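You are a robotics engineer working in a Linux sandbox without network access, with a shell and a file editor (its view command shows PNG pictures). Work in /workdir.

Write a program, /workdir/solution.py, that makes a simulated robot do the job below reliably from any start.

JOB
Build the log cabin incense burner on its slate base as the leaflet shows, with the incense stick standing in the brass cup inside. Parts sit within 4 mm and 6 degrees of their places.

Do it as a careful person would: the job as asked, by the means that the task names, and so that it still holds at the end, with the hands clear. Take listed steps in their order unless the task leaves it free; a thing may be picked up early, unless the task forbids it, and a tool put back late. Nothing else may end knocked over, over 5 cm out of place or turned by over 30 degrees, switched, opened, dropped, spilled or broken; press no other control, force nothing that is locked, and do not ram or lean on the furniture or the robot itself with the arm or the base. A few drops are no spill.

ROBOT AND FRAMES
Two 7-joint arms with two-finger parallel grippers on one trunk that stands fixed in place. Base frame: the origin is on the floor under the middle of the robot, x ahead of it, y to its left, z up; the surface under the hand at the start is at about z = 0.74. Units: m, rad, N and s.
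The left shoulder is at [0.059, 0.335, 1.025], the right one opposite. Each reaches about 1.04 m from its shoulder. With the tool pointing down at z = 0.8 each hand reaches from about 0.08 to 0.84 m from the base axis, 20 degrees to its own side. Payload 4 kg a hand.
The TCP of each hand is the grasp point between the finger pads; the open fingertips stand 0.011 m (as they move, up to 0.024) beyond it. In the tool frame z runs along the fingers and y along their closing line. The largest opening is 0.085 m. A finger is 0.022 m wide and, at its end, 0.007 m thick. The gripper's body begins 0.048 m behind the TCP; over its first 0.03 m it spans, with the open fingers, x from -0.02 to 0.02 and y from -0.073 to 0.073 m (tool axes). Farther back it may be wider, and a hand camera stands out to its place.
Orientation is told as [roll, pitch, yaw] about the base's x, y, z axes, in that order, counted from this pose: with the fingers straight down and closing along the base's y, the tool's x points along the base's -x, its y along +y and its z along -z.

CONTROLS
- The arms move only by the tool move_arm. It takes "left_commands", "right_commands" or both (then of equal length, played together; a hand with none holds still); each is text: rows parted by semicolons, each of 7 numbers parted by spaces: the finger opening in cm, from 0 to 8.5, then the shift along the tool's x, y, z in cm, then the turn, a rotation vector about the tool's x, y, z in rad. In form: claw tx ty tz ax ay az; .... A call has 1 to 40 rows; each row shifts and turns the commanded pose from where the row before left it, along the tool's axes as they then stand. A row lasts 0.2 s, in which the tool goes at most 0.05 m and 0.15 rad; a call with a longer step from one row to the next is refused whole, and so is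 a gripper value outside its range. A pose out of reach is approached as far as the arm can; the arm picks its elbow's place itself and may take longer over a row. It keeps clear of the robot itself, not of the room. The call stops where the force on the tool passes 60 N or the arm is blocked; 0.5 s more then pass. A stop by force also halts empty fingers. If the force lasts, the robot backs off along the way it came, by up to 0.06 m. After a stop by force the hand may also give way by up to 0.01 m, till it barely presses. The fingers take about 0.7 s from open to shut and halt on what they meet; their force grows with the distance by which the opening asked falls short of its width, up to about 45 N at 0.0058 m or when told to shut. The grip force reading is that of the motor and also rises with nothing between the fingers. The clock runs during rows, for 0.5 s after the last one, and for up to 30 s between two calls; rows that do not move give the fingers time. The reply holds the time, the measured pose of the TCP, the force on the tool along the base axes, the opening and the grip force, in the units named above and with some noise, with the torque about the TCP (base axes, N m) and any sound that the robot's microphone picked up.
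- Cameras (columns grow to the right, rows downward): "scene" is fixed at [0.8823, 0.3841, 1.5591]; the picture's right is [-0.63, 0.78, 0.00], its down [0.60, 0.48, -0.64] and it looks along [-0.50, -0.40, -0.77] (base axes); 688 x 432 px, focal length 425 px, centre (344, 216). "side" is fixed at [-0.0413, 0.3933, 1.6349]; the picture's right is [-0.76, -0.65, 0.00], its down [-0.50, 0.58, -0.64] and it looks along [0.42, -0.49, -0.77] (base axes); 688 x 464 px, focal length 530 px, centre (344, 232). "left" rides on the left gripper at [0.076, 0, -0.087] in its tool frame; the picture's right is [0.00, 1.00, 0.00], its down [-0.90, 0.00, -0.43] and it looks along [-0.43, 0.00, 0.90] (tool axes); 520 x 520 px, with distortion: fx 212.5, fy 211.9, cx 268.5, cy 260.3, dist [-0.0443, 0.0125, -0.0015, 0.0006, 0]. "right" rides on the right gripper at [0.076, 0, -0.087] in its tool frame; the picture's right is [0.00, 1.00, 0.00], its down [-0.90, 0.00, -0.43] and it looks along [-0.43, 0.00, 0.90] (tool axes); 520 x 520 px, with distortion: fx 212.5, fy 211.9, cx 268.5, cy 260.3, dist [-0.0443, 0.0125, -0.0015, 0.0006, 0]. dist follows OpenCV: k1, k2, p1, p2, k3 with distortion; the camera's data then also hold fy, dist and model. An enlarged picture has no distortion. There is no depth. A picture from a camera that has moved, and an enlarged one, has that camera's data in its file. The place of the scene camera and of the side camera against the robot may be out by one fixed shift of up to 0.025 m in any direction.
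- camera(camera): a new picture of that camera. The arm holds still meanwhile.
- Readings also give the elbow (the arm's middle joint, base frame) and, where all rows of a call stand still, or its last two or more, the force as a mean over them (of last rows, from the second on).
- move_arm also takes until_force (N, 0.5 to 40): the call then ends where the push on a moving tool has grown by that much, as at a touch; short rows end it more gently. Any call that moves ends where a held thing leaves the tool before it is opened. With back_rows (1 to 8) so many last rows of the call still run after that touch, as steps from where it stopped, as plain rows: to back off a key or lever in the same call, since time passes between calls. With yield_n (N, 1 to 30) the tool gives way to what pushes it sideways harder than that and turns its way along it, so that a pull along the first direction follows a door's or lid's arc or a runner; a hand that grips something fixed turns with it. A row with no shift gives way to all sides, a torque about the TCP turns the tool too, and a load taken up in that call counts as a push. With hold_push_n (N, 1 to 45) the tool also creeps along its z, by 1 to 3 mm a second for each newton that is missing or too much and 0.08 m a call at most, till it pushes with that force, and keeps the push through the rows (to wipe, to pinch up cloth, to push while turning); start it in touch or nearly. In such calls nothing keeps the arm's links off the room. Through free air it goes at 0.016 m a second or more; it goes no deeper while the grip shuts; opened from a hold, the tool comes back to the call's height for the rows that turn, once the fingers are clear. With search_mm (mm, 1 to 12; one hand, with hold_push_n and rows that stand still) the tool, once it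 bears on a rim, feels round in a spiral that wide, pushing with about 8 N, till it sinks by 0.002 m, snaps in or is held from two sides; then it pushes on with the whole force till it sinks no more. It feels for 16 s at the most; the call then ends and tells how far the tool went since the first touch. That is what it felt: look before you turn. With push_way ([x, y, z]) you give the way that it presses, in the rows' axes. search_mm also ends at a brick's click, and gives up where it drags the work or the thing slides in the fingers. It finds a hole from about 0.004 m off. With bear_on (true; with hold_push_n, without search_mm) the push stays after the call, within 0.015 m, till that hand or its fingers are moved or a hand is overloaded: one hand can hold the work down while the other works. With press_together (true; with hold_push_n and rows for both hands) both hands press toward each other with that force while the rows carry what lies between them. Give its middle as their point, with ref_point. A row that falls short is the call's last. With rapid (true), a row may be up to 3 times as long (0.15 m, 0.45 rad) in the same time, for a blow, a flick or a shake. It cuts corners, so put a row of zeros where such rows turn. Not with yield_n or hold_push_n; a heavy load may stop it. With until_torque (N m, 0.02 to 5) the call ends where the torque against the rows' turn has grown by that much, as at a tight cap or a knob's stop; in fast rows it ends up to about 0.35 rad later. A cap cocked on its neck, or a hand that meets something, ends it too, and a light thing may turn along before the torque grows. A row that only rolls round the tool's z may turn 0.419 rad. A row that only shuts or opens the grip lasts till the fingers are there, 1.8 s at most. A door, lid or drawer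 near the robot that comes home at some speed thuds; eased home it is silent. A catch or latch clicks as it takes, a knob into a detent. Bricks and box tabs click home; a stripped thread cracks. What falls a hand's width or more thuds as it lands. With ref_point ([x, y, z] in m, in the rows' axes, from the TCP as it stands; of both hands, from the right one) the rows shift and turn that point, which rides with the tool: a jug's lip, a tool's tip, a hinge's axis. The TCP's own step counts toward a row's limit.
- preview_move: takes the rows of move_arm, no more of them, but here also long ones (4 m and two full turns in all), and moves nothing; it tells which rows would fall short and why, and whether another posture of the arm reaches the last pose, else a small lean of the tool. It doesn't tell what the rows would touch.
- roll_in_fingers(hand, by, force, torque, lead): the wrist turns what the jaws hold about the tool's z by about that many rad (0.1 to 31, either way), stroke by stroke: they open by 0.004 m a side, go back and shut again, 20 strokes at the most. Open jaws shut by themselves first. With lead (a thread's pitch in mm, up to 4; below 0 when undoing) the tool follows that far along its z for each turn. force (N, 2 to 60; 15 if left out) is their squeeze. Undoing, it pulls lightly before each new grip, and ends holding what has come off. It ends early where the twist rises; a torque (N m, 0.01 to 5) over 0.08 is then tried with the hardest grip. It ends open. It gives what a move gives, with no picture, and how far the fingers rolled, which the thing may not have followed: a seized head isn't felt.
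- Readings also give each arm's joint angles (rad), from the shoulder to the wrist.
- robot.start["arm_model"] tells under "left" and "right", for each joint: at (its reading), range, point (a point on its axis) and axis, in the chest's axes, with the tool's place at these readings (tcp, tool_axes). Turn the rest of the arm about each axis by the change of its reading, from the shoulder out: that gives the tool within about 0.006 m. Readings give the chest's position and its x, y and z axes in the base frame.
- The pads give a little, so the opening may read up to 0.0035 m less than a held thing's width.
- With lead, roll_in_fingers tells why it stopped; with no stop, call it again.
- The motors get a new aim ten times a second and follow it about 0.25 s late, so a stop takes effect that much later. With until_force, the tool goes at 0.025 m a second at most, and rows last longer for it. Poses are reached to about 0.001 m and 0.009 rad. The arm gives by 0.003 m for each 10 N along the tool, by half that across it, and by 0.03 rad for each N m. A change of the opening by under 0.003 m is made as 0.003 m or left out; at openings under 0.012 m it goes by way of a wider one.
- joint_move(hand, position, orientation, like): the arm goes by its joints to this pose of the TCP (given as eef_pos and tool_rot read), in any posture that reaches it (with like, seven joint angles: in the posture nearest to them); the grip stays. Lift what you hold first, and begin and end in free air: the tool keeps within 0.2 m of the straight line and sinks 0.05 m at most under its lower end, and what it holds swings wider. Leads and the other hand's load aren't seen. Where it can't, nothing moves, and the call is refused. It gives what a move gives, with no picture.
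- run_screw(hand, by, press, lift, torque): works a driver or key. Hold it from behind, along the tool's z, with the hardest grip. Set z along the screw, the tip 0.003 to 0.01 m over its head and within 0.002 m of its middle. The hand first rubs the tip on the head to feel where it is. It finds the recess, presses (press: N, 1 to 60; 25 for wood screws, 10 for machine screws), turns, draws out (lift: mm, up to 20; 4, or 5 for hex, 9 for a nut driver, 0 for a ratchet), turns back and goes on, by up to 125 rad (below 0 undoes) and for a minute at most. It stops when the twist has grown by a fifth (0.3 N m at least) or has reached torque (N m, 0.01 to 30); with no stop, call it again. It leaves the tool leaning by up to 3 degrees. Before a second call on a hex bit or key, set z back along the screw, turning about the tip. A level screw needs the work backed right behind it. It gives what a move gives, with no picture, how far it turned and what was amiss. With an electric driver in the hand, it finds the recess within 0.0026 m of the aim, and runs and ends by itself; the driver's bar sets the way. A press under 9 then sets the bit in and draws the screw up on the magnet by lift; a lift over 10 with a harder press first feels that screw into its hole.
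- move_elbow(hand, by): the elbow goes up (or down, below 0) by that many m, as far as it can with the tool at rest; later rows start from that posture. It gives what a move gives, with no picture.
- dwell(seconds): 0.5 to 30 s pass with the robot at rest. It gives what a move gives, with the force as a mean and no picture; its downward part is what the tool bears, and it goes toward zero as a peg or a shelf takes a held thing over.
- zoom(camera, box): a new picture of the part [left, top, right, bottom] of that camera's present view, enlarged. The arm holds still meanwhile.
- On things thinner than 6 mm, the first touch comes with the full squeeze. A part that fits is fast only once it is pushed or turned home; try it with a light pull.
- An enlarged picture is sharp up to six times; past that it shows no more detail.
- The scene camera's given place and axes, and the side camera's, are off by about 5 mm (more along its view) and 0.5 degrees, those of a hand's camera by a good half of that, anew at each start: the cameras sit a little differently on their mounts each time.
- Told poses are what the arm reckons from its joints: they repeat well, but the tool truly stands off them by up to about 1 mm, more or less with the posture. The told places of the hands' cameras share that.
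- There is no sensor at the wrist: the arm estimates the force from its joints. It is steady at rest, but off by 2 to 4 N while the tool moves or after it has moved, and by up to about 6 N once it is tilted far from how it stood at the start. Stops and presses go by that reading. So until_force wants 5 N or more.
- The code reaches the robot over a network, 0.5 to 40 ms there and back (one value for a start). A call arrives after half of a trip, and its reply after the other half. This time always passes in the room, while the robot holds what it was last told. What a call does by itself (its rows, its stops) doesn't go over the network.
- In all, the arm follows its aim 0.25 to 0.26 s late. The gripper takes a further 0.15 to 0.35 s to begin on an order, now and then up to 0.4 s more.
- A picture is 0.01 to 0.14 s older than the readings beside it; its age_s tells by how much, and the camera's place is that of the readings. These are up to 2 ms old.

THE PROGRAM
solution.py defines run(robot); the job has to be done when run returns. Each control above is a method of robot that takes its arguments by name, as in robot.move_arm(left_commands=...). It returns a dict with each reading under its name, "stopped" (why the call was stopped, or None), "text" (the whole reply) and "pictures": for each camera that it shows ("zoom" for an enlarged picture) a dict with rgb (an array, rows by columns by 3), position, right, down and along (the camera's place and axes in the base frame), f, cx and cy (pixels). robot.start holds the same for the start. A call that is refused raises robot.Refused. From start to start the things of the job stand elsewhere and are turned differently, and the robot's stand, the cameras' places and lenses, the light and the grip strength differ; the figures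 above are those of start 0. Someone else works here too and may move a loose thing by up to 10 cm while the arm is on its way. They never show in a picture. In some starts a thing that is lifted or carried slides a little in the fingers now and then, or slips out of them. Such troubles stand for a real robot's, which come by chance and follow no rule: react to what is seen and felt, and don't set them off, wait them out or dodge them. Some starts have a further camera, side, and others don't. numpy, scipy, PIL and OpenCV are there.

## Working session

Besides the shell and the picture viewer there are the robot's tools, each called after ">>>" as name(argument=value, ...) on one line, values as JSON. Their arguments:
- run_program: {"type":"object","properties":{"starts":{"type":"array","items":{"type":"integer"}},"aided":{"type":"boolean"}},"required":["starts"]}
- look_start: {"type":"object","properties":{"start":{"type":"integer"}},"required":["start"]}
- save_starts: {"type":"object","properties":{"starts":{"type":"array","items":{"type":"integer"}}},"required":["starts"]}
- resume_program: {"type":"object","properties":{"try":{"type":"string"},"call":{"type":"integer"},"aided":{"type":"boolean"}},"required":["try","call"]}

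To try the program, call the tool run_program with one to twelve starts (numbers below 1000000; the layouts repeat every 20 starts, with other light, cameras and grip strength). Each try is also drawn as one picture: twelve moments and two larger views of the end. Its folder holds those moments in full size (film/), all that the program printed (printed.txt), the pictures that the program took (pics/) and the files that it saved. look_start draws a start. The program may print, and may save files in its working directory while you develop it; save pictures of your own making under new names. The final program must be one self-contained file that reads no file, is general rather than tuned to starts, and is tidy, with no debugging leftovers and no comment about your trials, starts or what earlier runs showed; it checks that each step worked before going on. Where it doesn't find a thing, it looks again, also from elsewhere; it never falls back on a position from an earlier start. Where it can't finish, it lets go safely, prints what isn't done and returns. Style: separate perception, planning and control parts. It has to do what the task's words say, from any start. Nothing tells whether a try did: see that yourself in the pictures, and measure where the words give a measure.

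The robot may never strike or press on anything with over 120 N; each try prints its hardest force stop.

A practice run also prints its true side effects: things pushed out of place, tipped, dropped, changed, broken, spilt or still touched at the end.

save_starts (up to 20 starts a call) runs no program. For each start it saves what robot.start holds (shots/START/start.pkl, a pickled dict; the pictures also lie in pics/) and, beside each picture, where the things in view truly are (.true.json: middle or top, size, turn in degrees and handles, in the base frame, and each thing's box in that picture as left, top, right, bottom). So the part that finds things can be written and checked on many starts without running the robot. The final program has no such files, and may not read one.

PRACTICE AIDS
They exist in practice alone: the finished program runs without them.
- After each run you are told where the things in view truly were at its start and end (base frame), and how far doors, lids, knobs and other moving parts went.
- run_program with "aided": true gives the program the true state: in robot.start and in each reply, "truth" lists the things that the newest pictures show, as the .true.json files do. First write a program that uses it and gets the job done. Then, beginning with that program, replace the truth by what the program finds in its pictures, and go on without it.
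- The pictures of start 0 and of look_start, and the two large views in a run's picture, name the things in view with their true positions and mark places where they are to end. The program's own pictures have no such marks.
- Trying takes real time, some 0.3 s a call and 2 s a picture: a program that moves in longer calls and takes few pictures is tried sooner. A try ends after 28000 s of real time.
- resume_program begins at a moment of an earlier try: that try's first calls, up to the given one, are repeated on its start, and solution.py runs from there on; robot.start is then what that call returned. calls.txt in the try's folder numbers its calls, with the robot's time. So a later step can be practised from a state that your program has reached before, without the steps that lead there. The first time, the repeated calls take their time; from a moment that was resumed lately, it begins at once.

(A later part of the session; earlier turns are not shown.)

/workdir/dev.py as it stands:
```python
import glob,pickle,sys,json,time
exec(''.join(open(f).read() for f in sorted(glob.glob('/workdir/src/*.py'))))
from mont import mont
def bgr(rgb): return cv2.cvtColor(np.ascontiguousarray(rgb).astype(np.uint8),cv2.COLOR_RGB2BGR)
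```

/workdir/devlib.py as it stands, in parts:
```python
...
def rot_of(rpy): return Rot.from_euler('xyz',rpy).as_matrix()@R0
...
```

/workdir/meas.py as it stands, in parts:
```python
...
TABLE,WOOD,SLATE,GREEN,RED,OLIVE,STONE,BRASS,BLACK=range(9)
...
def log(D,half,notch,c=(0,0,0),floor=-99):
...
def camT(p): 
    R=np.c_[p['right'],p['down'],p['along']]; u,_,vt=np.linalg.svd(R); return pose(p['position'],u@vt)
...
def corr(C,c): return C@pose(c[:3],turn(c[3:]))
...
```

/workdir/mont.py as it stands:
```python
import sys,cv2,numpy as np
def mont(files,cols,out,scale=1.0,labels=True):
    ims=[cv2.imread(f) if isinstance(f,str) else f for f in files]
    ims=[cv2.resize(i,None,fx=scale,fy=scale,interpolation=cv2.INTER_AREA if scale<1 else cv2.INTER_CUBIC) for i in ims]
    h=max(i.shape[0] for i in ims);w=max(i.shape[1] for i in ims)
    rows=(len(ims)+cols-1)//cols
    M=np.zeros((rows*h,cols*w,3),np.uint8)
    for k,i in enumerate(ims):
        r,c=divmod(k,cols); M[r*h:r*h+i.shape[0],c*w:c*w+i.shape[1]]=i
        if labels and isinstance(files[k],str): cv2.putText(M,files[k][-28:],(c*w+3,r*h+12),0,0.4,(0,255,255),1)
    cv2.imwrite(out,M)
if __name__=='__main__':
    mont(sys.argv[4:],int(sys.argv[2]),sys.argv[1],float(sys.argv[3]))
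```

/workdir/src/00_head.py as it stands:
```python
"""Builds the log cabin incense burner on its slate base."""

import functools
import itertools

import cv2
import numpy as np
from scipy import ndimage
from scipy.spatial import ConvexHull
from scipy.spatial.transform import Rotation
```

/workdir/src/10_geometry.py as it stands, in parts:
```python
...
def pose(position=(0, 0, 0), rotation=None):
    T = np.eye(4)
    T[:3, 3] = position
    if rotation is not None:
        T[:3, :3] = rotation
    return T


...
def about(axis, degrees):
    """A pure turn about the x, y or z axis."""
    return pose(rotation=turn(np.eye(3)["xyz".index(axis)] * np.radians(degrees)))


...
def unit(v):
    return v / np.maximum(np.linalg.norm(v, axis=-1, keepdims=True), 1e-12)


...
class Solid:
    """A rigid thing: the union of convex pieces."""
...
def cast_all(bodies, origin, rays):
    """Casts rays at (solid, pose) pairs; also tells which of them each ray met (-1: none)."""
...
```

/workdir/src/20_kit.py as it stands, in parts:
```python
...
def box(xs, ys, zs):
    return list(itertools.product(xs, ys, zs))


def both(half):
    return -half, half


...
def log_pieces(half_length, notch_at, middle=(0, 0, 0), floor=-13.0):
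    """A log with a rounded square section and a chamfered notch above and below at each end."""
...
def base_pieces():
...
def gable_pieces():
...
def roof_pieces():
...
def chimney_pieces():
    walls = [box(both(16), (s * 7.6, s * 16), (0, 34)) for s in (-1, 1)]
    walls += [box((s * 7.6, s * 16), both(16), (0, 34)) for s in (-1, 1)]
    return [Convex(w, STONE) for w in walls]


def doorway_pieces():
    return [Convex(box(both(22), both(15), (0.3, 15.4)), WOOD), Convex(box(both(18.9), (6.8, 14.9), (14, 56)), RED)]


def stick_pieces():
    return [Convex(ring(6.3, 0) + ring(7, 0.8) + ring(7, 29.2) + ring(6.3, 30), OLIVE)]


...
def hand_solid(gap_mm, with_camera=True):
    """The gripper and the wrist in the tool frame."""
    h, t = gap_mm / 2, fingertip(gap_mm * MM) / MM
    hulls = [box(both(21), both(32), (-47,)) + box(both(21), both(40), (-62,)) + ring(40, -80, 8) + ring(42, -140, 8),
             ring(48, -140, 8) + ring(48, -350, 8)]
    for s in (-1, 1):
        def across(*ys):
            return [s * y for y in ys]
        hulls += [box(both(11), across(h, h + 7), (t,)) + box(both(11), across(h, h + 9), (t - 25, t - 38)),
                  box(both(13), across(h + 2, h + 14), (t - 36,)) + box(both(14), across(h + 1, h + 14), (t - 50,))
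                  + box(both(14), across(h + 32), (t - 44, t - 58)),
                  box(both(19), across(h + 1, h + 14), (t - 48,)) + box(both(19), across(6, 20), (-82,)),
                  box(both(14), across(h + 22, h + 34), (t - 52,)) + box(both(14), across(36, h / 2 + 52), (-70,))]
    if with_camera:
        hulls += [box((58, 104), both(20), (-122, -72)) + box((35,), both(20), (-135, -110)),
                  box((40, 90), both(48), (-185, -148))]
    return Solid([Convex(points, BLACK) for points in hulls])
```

View /workdir/m1.png

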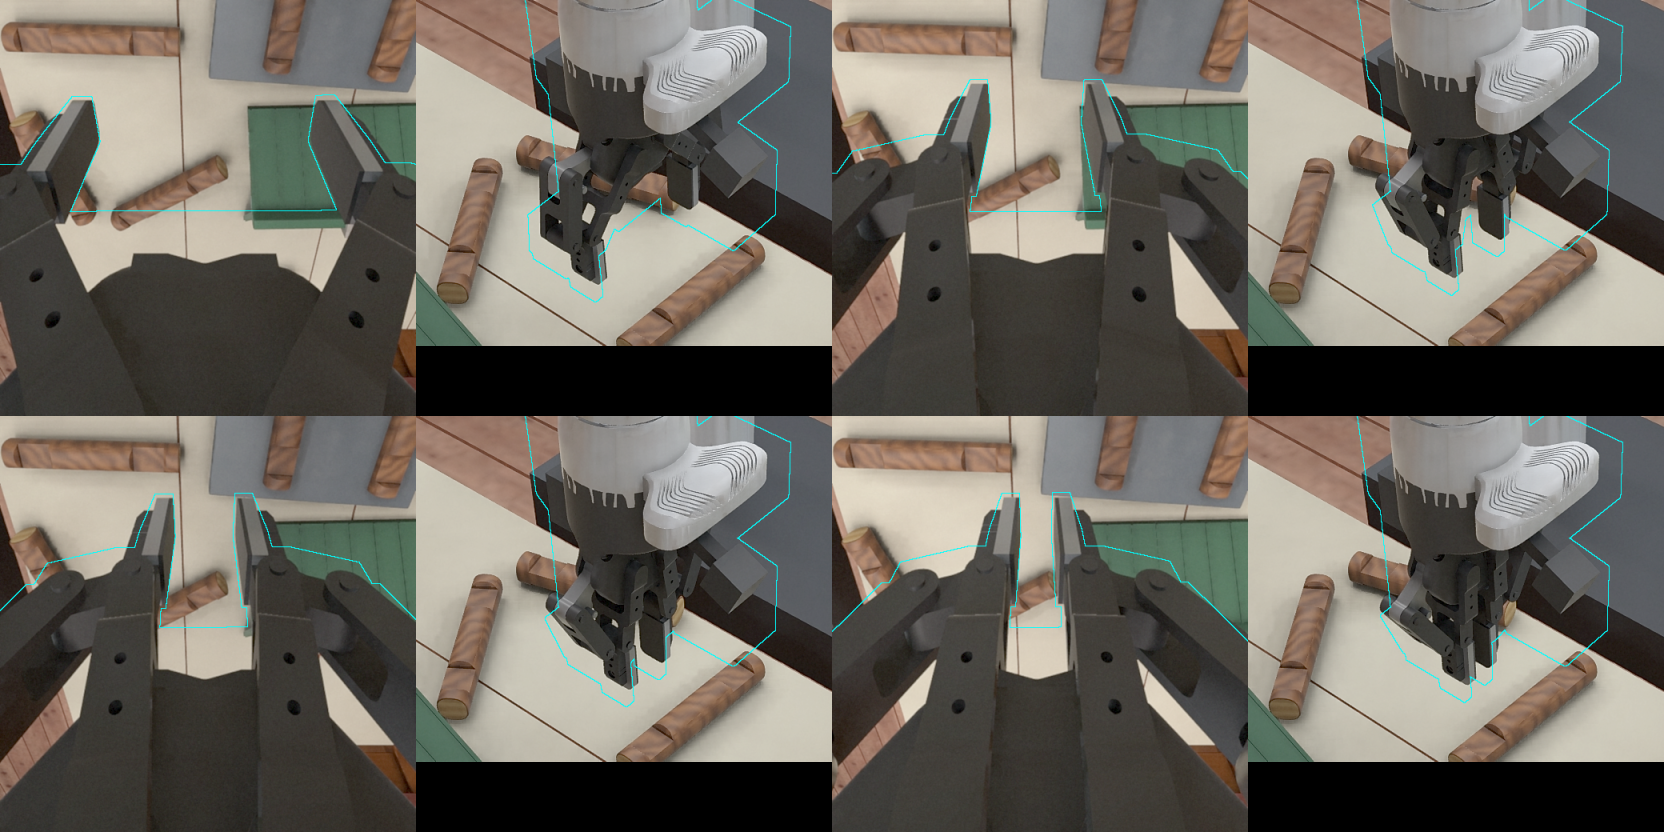

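```bash
cd /workdir; python3 - <<'E'
s=open('src/20_kit.py').read()
s=s.replace("box(both(11), across(h, h + 7), (t,)) + box(both(11), across(h, h + 9), (t - 25, t - 38)),","box(both(11), across(h, h + 7), (t,)) + box(both(11), across(h + 10), (t - 6,))\n                  + box(both(11), across(h, h + 12), (t - 38,)),")
s=s.replace(" * 1.0\n","\n")
open('src/20_kit.py','w').write(s)
E
cat >> dev.py <<'E'
TN={'slate base':'base','incense stick':'stick','short notched log':'short log','long notched log':'long log','cabin gable':'gable','cabin doorway':'doorway','cabin roof':'roof','stone chimney':'chimney'}
SOL={'base':Solid(base_pieces()),'stick':Solid(stick_pieces()),'short log':Solid(log_pieces(77,50)),'long log':Solid(log_pieces(97,70)),'gable':Solid(gable_pieces()),'doorway':Solid(doorway_pieces()),'roof':Solid(roof_pieces()),'chimney':Solid(chimney_pieces())}
def true_bodies(things):
    out=[]
    for t in things:
        if t['name'] in TN:
            k=TN[t['name']];T=pose(t['centre'])@about('z',t['yaw'])@pose(-SOL[k].middle); out.append((k,T))
    return out
def all_true(i):
    seen={}
    for f in sorted(glob.glob(f'/workdir/shots/{i}/pics/*.true.json')):
        for t in json.load(open(f))['things']: seen[(t['name'],tuple(t['centre']))]=t
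    return list(seen.values())
E
cat > t2.py <<'E'
from dev import *
from devlib import rot_of
data=[]
for i in sorted(int(d.split('/')[-1]) for d in glob.glob('shots/*')):
    s=pickle.load(open(f'shots/{i}/start.pkl','rb'));B=[(SOL[k],T) for k,T in true_bodies(all_true(i))]
    for h in('left','right'):
        p=s['pictures'][h];K=np.array([[p['f'],0,p['cx']],[0,p['fy'],p['cy']],[0,0,1]])
        u,v=np.meshgrid(np.arange(520)+.5,np.arange(520)+.5);xy=cv2.undistortPoints(np.c_[u.ravel(),v.ravel()][:,None],K,np.array(p['dist']))[:,0]
        r=unit(np.c_[xy,np.ones(len(xy))])@np.c_[p['right'],p['down'],p['along']].T
        BB=B+[(hand_solid(85,False),pose(s[h+'_eef_pos'],rot_of(s[h+'_tool_rot'])))]
        o=[cast_all(BB,p['position'],r[k:k+30000]) for k in range(0,len(r),30000)]
        m=np.concatenate([x[2] for x in o]);w=np.concatenate([x[3] for x in o])
        G=p['position']+r*((0.74-p['position'][2])/r[:,2])[:,None]
        bx=B[0][1][:3,3] if B[0][0] is SOL['base'] else [b for b in B if b[0] is SOL['base']][0][1][:3,3]
        on=(r[:,2]<0)&(G[:,0]>bx[0]-0.2)&(G[:,0]<bx[0]+0.12)&(np.abs(G[:,1]-bx[1])<0.4)
        m[(m==TABLE)&~on]=-1;m=m.reshape(520,520);im=p['rgb'].astype(float)
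        tab=np.median(im[m==TABLE],0);print(i,h,tab,(im[m==TABLE]>250).any(1).mean().round(2),end=' | ')
        for k in range(9):
            e=cv2.erode((m==k).astype(np.uint8),np.ones((7,7) if k in(0,1,2,3,8) else (4,4)))>0
            if e.sum(): 
                c=cv2.blur(im,(2,2))[e];c=c[np.random.permutation(len(c))[:400]];data.append((i,h,k,c,tab))
pickle.dump(data,open('col.pkl','wb'))
E
python3 t2.py; cat > t3.py <<'E'
from dev import *
data=pickle.load(open('col.pkl','rb'))
cols=[(200,200,200),(30,90,170),(255,120,60),(0,200,0),(0,0,255),(0,200,160),(255,0,255),(0,255,255),(110,110,110)]
ims=[np.zeros((700,700,3),np.uint8) for _ in range(3)]
for k in (8,0,1,2,3,7,4,6,5):
  for i,h,kk,c,tab in data:
    if kk!=k: continue
    f=np.log((c+6)/(tab+6));u=f[:,0]-f[:,1];v=f[:,2]-f[:,1];l=f.mean(1)
    for im,(a,b) in zip(ims,((u*300+250,350-v*300),(u*300+250,100-l*220),(v*300+400,100-l*220))):
        ok=(a>=0)&(a<700)&(b>=0)&(b<700);im[b[ok].astype(int),a[ok].astype(int)]=cols[k]
mont(ims,3,'m1.png')
E
python3 t3.py
```

```text
0 left [169. 157. 135.] 0.0 | 0 right [206. 192. 166.] 0.0 | 1 left [177. 168. 139.] 0.0 | 1 right [158. 146. 118.] 0.0 | 2 left [207. 197. 162.] 0.0 | 2 right [201. 192. 161.] 0.0 | 3 left [177. 163. 141.] 0.0 | 3 right [212. 204. 183.] 0.0 | 4 left [190. 176. 145.] 0.0 | 4 right [208. 193. 153.] 0.0 | 5 left [204. 186. 163.] 0.0 | 5 right [215. 208. 188.] 0.0 | 6 left [252. 237. 202.] 0.53 | 6 right [254. 241. 208.] 0.61 | 7 left [172. 166. 151.] 0.0 | 7 right [203. 198. 176.] 0.0 | 8 left [173. 164. 139.] 0.0 | 8 right [186. 153. 120.] 0.0 | 9 left [200. 180. 146.] 0.0 | 9 right [192. 178. 144.] 0.0 | 10 left [209. 196. 172.] 0.0 | 10 right [252. 236. 208.] 0.55 | 11 left [250. 236. 207.] 0.5 | 11 right [254. 245. 216.] 0.65 | 12 left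 [220. 198. 161.] 0.05 | 12 right [221. 198. 163.] 0.0 | 13 left [162. 149. 130.] 0.0 | 13 right [158. 155. 137.] 0.0 | 14 left [187. 172. 139.] 0.0 | 14 right [213. 185. 144.] 0.0 | 15 left [187. 170. 133.] 0.0 | 15 right [209. 191. 151.] 0.0 | 16 left [184. 176. 148.] 0.0 | 16 right [194. 179. 150.] 0.0 | 17 left [224. 207. 172.] 0.01 | 17 right [212. 199. 165.] 0.0 | 18 left [215. 194. 153.] 0.02 | 18 right [196. 185. 151.] 0.0 | 19 left [190. 173. 148.] 0.0 | 19 right [195. 183. 161.] 0.0 | 
```

View /workdir/m1.png

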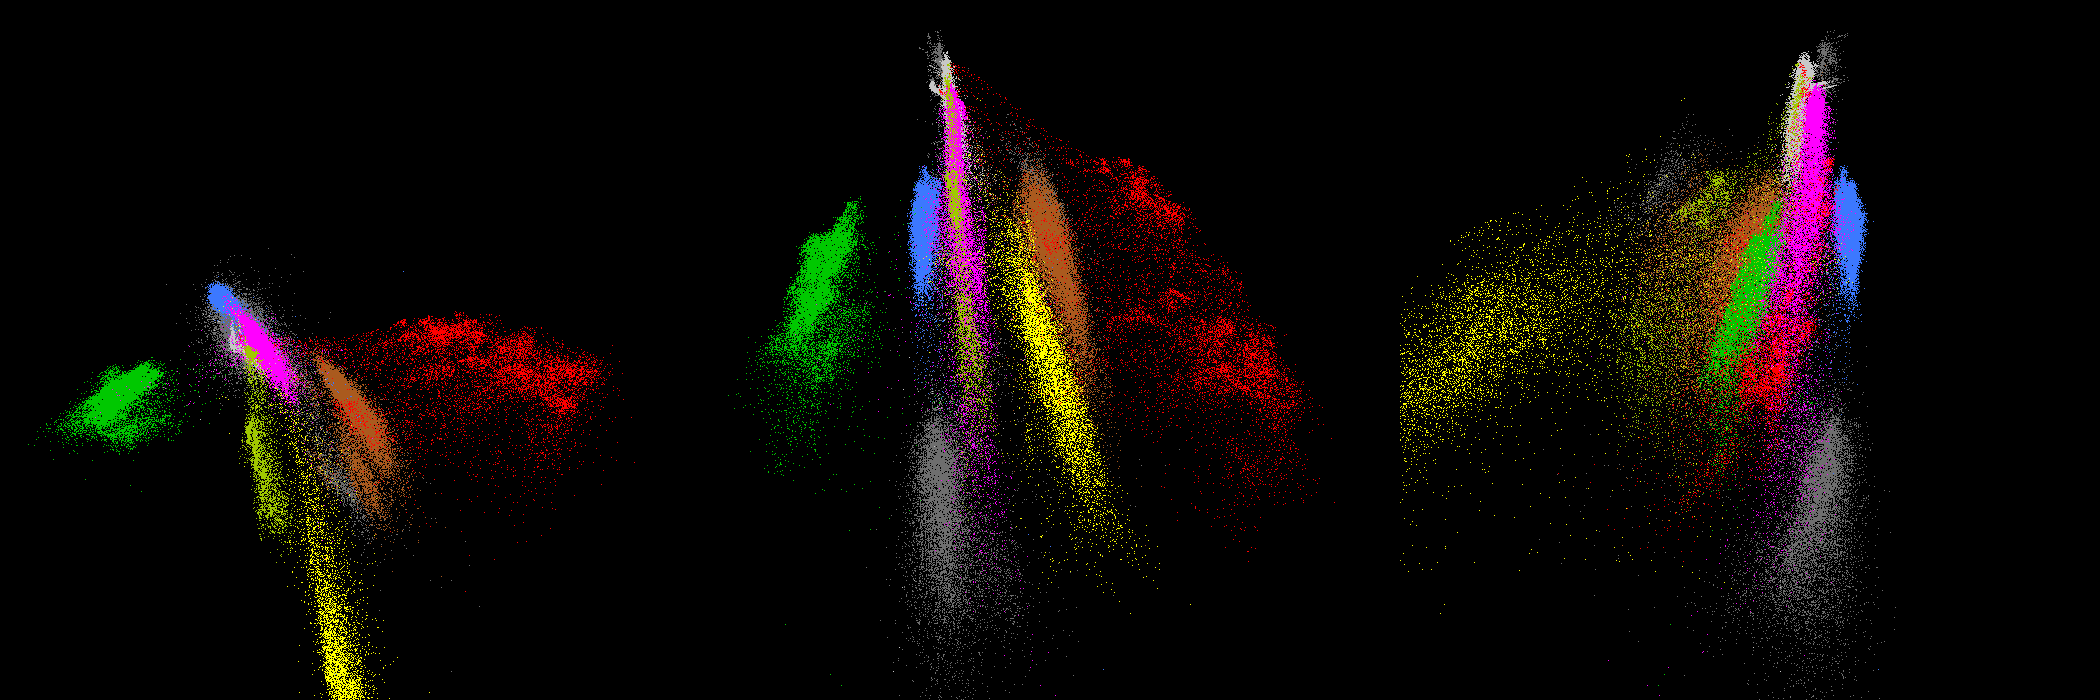

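```bash
cd /workdir; cat > t4.py <<'E'
from dev import *
import meas
cam,OBJ=pickle.load(open('measstate.pkl','rb'))
data=[d for d in pickle.load(open('col.pkl','rb')) if d[2] in(0,1,2,3,8) and d[4].max()<245]
NM={'short':'short log','long':'long log','chim':'chimney','door':'doorway','gable2':'gable'}
B=[(SOL[NM.get(k,k)],T) for k,T in OBJ.items()]
for name,side,p in meas.V:
    C=meas.corr(meas.camT(p),cam[side]);u,v=np.meshgrid(np.arange(0,520,4)+.5,np.arange(0,520,4)+.5)
    r=unit(np.c_[(u.ravel()-p['cx'])/p['f'],(v.ravel()-p['cy'])/p['f'],np.ones(u.size)])@C[:3,:3].T
    m=cast_all([(SOL[NM.get(name,name)],OBJ[name])],C[:3,3],r)[2].reshape(u.shape);im=p['rgb'][::4,::4].astype(float)
    for k in (4,5,6,7):
        e=cv2.erode((m==k).astype(np.uint8),np.ones((3,3)))>0
        if e.sum(): c=im[e];data.append((0,side,k,c[np.random.permutation(len(c))[:1500]],np.array([169,157,135.] if side=='left' else [206,192,166.])))
for k,n in enumerate('TABLE WOOD SLATE GREEN RED OLIVE STONE BRASS BLACK'.split()):
    f=np.vstack([np.log((c+6)/(t+6)) for _,_,kk,c,t in data if kk==k]);u=f[:,0]-f[:,1];v=f[:,2]-f[:,1];l=f.mean(1);print(n,end=': ')
    for a in np.arange(-2.4,0.4,0.3):
        s=(l>=a)&(l<a+0.3)
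        if s.mean()>0.008: print('[%.2f %d%% u%.2f/%.3f v%.2f/%.3f]'%(a+.15,100*s.mean(),np.median(u[s]),1.48*np.median(np.abs(u[s]-np.median(u[s]))),np.median(v[s]),1.48*np.median(np.abs(v[s]-np.median(v[s])))),end=' ')
    print()
E
python3 t4.py
```

```text
TABLE: [-0.45 3% u0.03/0.026 v-0.02/0.025] [-0.15 37% u0.01/0.011 v-0.01/0.015] [0.15 57% u-0.01/0.007 v0.01/0.012] 
WOOD: [-1.65 0% u0.46/0.085 v-0.34/0.117] [-1.35 4% u0.44/0.049 v-0.32/0.113] [-1.05 15% u0.41/0.040 v-0.28/0.103] [-0.75 47% u0.35/0.043 v-0.19/0.082] [-0.45 29% u0.30/0.036 v-0.14/0.067] [-0.15 0% u0.10/0.097 v-0.04/0.043] 
SLATE: [-1.05 1% u-0.08/0.035 v0.15/0.041] [-0.75 39% u-0.09/0.018 v0.17/0.018] [-0.45 58% u-0.09/0.016 v0.16/0.019] 
GREEN: [-1.65 0% u-0.53/0.078 v-0.26/0.031] [-1.35 6% u-0.46/0.076 v-0.24/0.050] [-1.05 32% u-0.47/0.064 v-0.19/0.046] [-0.75 54% u-0.42/0.053 v-0.12/0.034] [-0.45 5% u-0.34/0.027 v-0.09/0.024] 
RED: [-1.65 13% u0.96/0.062 v-0.07/0.058] [-1.35 41% u0.94/0.052 v-0.06/0.050] [-1.05 6% u0.66/0.230 v-0.05/0.049] [-0.75 18% u0.77/0.111 v0.08/0.054] [-0.45 19% u0.63/0.020 v0.09/0.019] 
OLIVE: [-1.95 1% u0.09/0.026 v-0.48/0.050] [-1.65 29% u0.07/0.037 v-0.44/0.076] [-1.35 21% u0.02/0.029 v-0.41/0.063] [-1.05 2% u0.01/0.018 v-0.42/0.046] [-0.75 12% u0.00/0.010 v-0.37/0.023] [-0.45 32% u-0.00/0.012 v-0.28/0.017] 
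STONE: [-1.95 0% u0.09/0.045 v-0.00/0.050] [-1.65 1% u0.07/0.035 v0.02/0.046] [-1.35 4% u0.06/0.060 v0.02/0.048] [-1.05 15% u0.03/0.046 v0.02/0.032] [-0.75 15% u0.02/0.025 v0.05/0.022] [-0.45 44% u0.02/0.011 v0.06/0.012] [-0.15 17% u0.01/0.008 v0.05/0.009] 
BRASS: [-2.25 2% u0.64/0.083 v-1.25/0.198] [-1.95 6% u0.52/0.062 v-1.67/0.381] [-1.65 18% u0.44/0.093 v-1.50/0.502] [-1.35 12% u0.28/0.153 v-1.14/0.403] [-1.05 3% u0.27/0.050 v-1.08/0.142] [-0.75 6% u0.21/0.046 v-0.99/0.103] [-0.45 5% u0.21/0.026 v-0.98/0.075] [-0.15 24% u0.06/0.086 v-0.80/0.110] [0.15 18% u-0.06/0.006 v-0.55/0.064] 
BLACK: [-2.25 13% u0.00/0.077 v-0.00/0.097] [-1.95 25% u-0.02/0.052 v0.05/0.068] [-1.65 30% u-0.04/0.040 v0.09/0.044] [-1.35 5% u-0.03/0.056 v0.09/0.069] [-1.05 2% u0.13/0.208 v-0.05/0.170] [-0.75 3% u0.22/0.268 v-0.20/0.363] [-0.45 7% u0.29/0.080 v-0.41/0.130] [-0.15 3% u0.04/0.097 v-0.03/0.138] [0.15 5% u-0.03/0.012 v0.08/0.023] 
```

```bash
cd /workdir && ls && wc -l src/*.py && cat src/00_head.py src/05_materials.py src/10_geometry.py
```

```text
all.txt
body.py
close0.pkl
close1.pkl
col.pkl
dev.py
devlib.py
dims.pkl
lay.py
m1.png
m2.png
meas.py
measstate.pkl
mont.py
pics
runs
shots
show.py
solution.py
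src
start0
t1.py
t2.py
t3.py
t4.py
v.py
   11 src/00_head.py
    3 src/05_materials.py
  154 src/10_geometry.py
  109 src/20_kit.py
  277 total
"""Builds the log cabin incense burner on its slate base."""

import functools
import itertools

import cv2
import numpy as np
from scipy import ndimage
from scipy.spatial import ConvexHull
from scipy.spatial.transform import Rotation

TABLE, WOOD, SLATE, GREEN, RED, OLIVE, STONE, BRASS, BLACK, PAPER = range(10)


# ---------------------------------------------------------------------------
# Geometry: poses and solids made of convex pieces
# ---------------------------------------------------------------------------

MM = 0.001
UP = np.array([0.0, 0.0, 1.0])


def pose(position=(0, 0, 0), rotation=None):
    T = np.eye(4)
    T[:3, 3] = position
    if rotation is not None:
        T[:3, :3] = rotation
    return T


def turn(vector):
    return Rotation.from_rotvec(np.asarray(vector, float)).as_matrix()


def turn_vector(rotation):
    return Rotation.from_matrix(rotation).as_rotvec()


def about(axis, degrees):
    """A pure turn about the x, y or z axis."""
    return pose(rotation=turn(np.eye(3)["xyz".index(axis)] * np.radians(degrees)))


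def inverse(T):
    return pose(-T[:3, :3].T @ T[:3, 3], T[:3, :3].T)


def apply(T, points):
    return np.asarray(points) @ T[:3, :3].T + T[:3, 3]


def shifted(T, shift):
    return pose(T[:3, 3] + shift, T[:3, :3])


def nudged(T, step):
    """T shifted by step[:3] and turned about its own origin by step[3:]."""
    return pose(T[:3, 3] + step[:3], turn(step[3:]) @ T[:3, :3])


def between(A, B, share):
    change = turn_vector(B[:3, :3] @ A[:3, :3].T)
    return nudged(A, share * np.r_[B[:3, 3] - A[:3, 3], change])


def distance(A, B):
    return float(np.linalg.norm(A[:3, 3] - B[:3, 3]))


def angle(A, B):
    return float(np.arccos(np.clip((np.sum(A[:3, :3] * B[:3, :3]) - 1) / 2, -1, 1)))


def unit(v):
    return v / np.maximum(np.linalg.norm(v, axis=-1, keepdims=True), 1e-12)


class Convex:
    """The convex hull of some points (given in mm), with its faces and true edges."""

    def __init__(self, points, material):
        self.points = np.asarray(points, float) * MM
        self.material = material
        hull = ConvexHull(self.points)
        _, first = np.unique(np.round(hull.equations, 5) + 0.0, axis=0, return_index=True)
        self.planes = hull.equations[first]
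        self.triangles = hull.simplices
        ends, faces = [], []
        for i, corners in enumerate(hull.simplices):
            for k, j in enumerate(hull.neighbors[i]):
                normals = hull.equations[[i, j], :3]
                if i < j and normals[0] @ normals[1] < 0.9998:
                    ends.append(np.delete(corners, k))
                    faces.append(normals)
        self.edge_ends = np.array(ends)
        self.edge_faces = np.array(faces)


class Solid:
    """A rigid thing: the union of convex pieces."""

    def __init__(self, pieces):
        self.pieces = pieces
        self.points = np.vstack([p.points for p in pieces])
        self.low, self.high = self.points.min(0), self.points.max(0)
        self.middle = (self.low + self.high) / 2
        self.radius = np.linalg.norm(self.points - self.middle, axis=1).max()
        self.edges = np.vstack([p.points[p.edge_ends] for p in pieces])
        self.edge_faces = np.vstack([p.edge_faces for p in pieces])
        self.materials = np.array([p.material for p in pieces])
        most = max(len(p.planes) for p in pieces)
        self.planes = np.array([np.resize(p.planes, (most, 4)) for p in pieces])

    def cast(self, origin, rays):
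        """Depth, face normal and material where rays from one origin first meet the solid."""
        depth = np.full(len(rays), np.inf)
        normal = np.zeros((len(rays), 3))
        material = np.full(len(rays), TABLE)
        to_middle = self.middle - origin
        near = to_middle @ to_middle - (rays @ to_middle) ** 2 < self.radius ** 2
        if not near.any():
            return depth, normal, material
        height = self.planes[..., :3] @ origin + self.planes[..., 3]
        slope = np.tensordot(rays[near], self.planes[..., :3], (1, 2))
        slope[np.abs(slope) < 1e-9] = 1e-9
        reach = -height / slope
        entries = np.where(slope < 0, reach, -np.inf)
        enter = entries.max(2)
        leave = np.where(slope > 0, reach, np.inf).min(2)
        enter[(enter > leave) | (enter < 0)] = np.inf
        rows, piece = np.arange(len(enter)), enter.argmin(1)
        depth[near] = enter[rows, piece]
        normal[near] = self.planes[piece, entries[rows, piece].argmax(1), :3]
        material[near] = np.where(np.isfinite(depth[near]), self.materials[piece], TABLE)
        return depth, normal, material

    def clearance(self, points):
        """A lower bound of each point's distance from the solid; below zero inside it."""
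        height = np.tensordot(points, self.planes[..., :3], (1, 2)) + self.planes[..., 3]
        return height.max(2).min(1)

    def skin(self, spacing):
        """Points that cover the surface about evenly."""
        points = []
        for piece in self.pieces:
            for a, b, c in piece.points[piece.triangles]:
                n = int(max(np.linalg.norm([b - a, c - a, c - b], axis=1)) / spacing) + 1
                i, j = np.triu_indices(n + 1)
                points.append(a + np.outer((j - i) / n, b - a) + np.outer(i / n, c - a))
        points = np.vstack(points)
        points = points[self.clearance(points) > -0.5 * MM]
        _, first = np.unique(np.round(points / spacing), axis=0, return_index=True)
        return np.vstack([points[first], self.points[ConvexHull(self.points).vertices]])


def cast_all(bodies, origin, rays):
    """Casts rays at (solid, pose) pairs; also tells which of them each ray met (-1: none)."""
    depth = np.full(len(rays), np.inf)
    normal = np.zeros((len(rays), 3))
    material = np.full(len(rays), TABLE)
    which = np.full(len(rays), -1)
    for k, (solid, T) in enumerate(bodies):
        R = T[:3, :3]
        d, n, m = solid.cast((origin - T[:3, 3]) @ R, rays @ R)
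        nearer = d < depth
        depth[nearer], material[nearer], which[nearer] = d[nearer], m[nearer], k
        normal[nearer] = n[nearer] @ R.T
    return depth, normal, material, which
```

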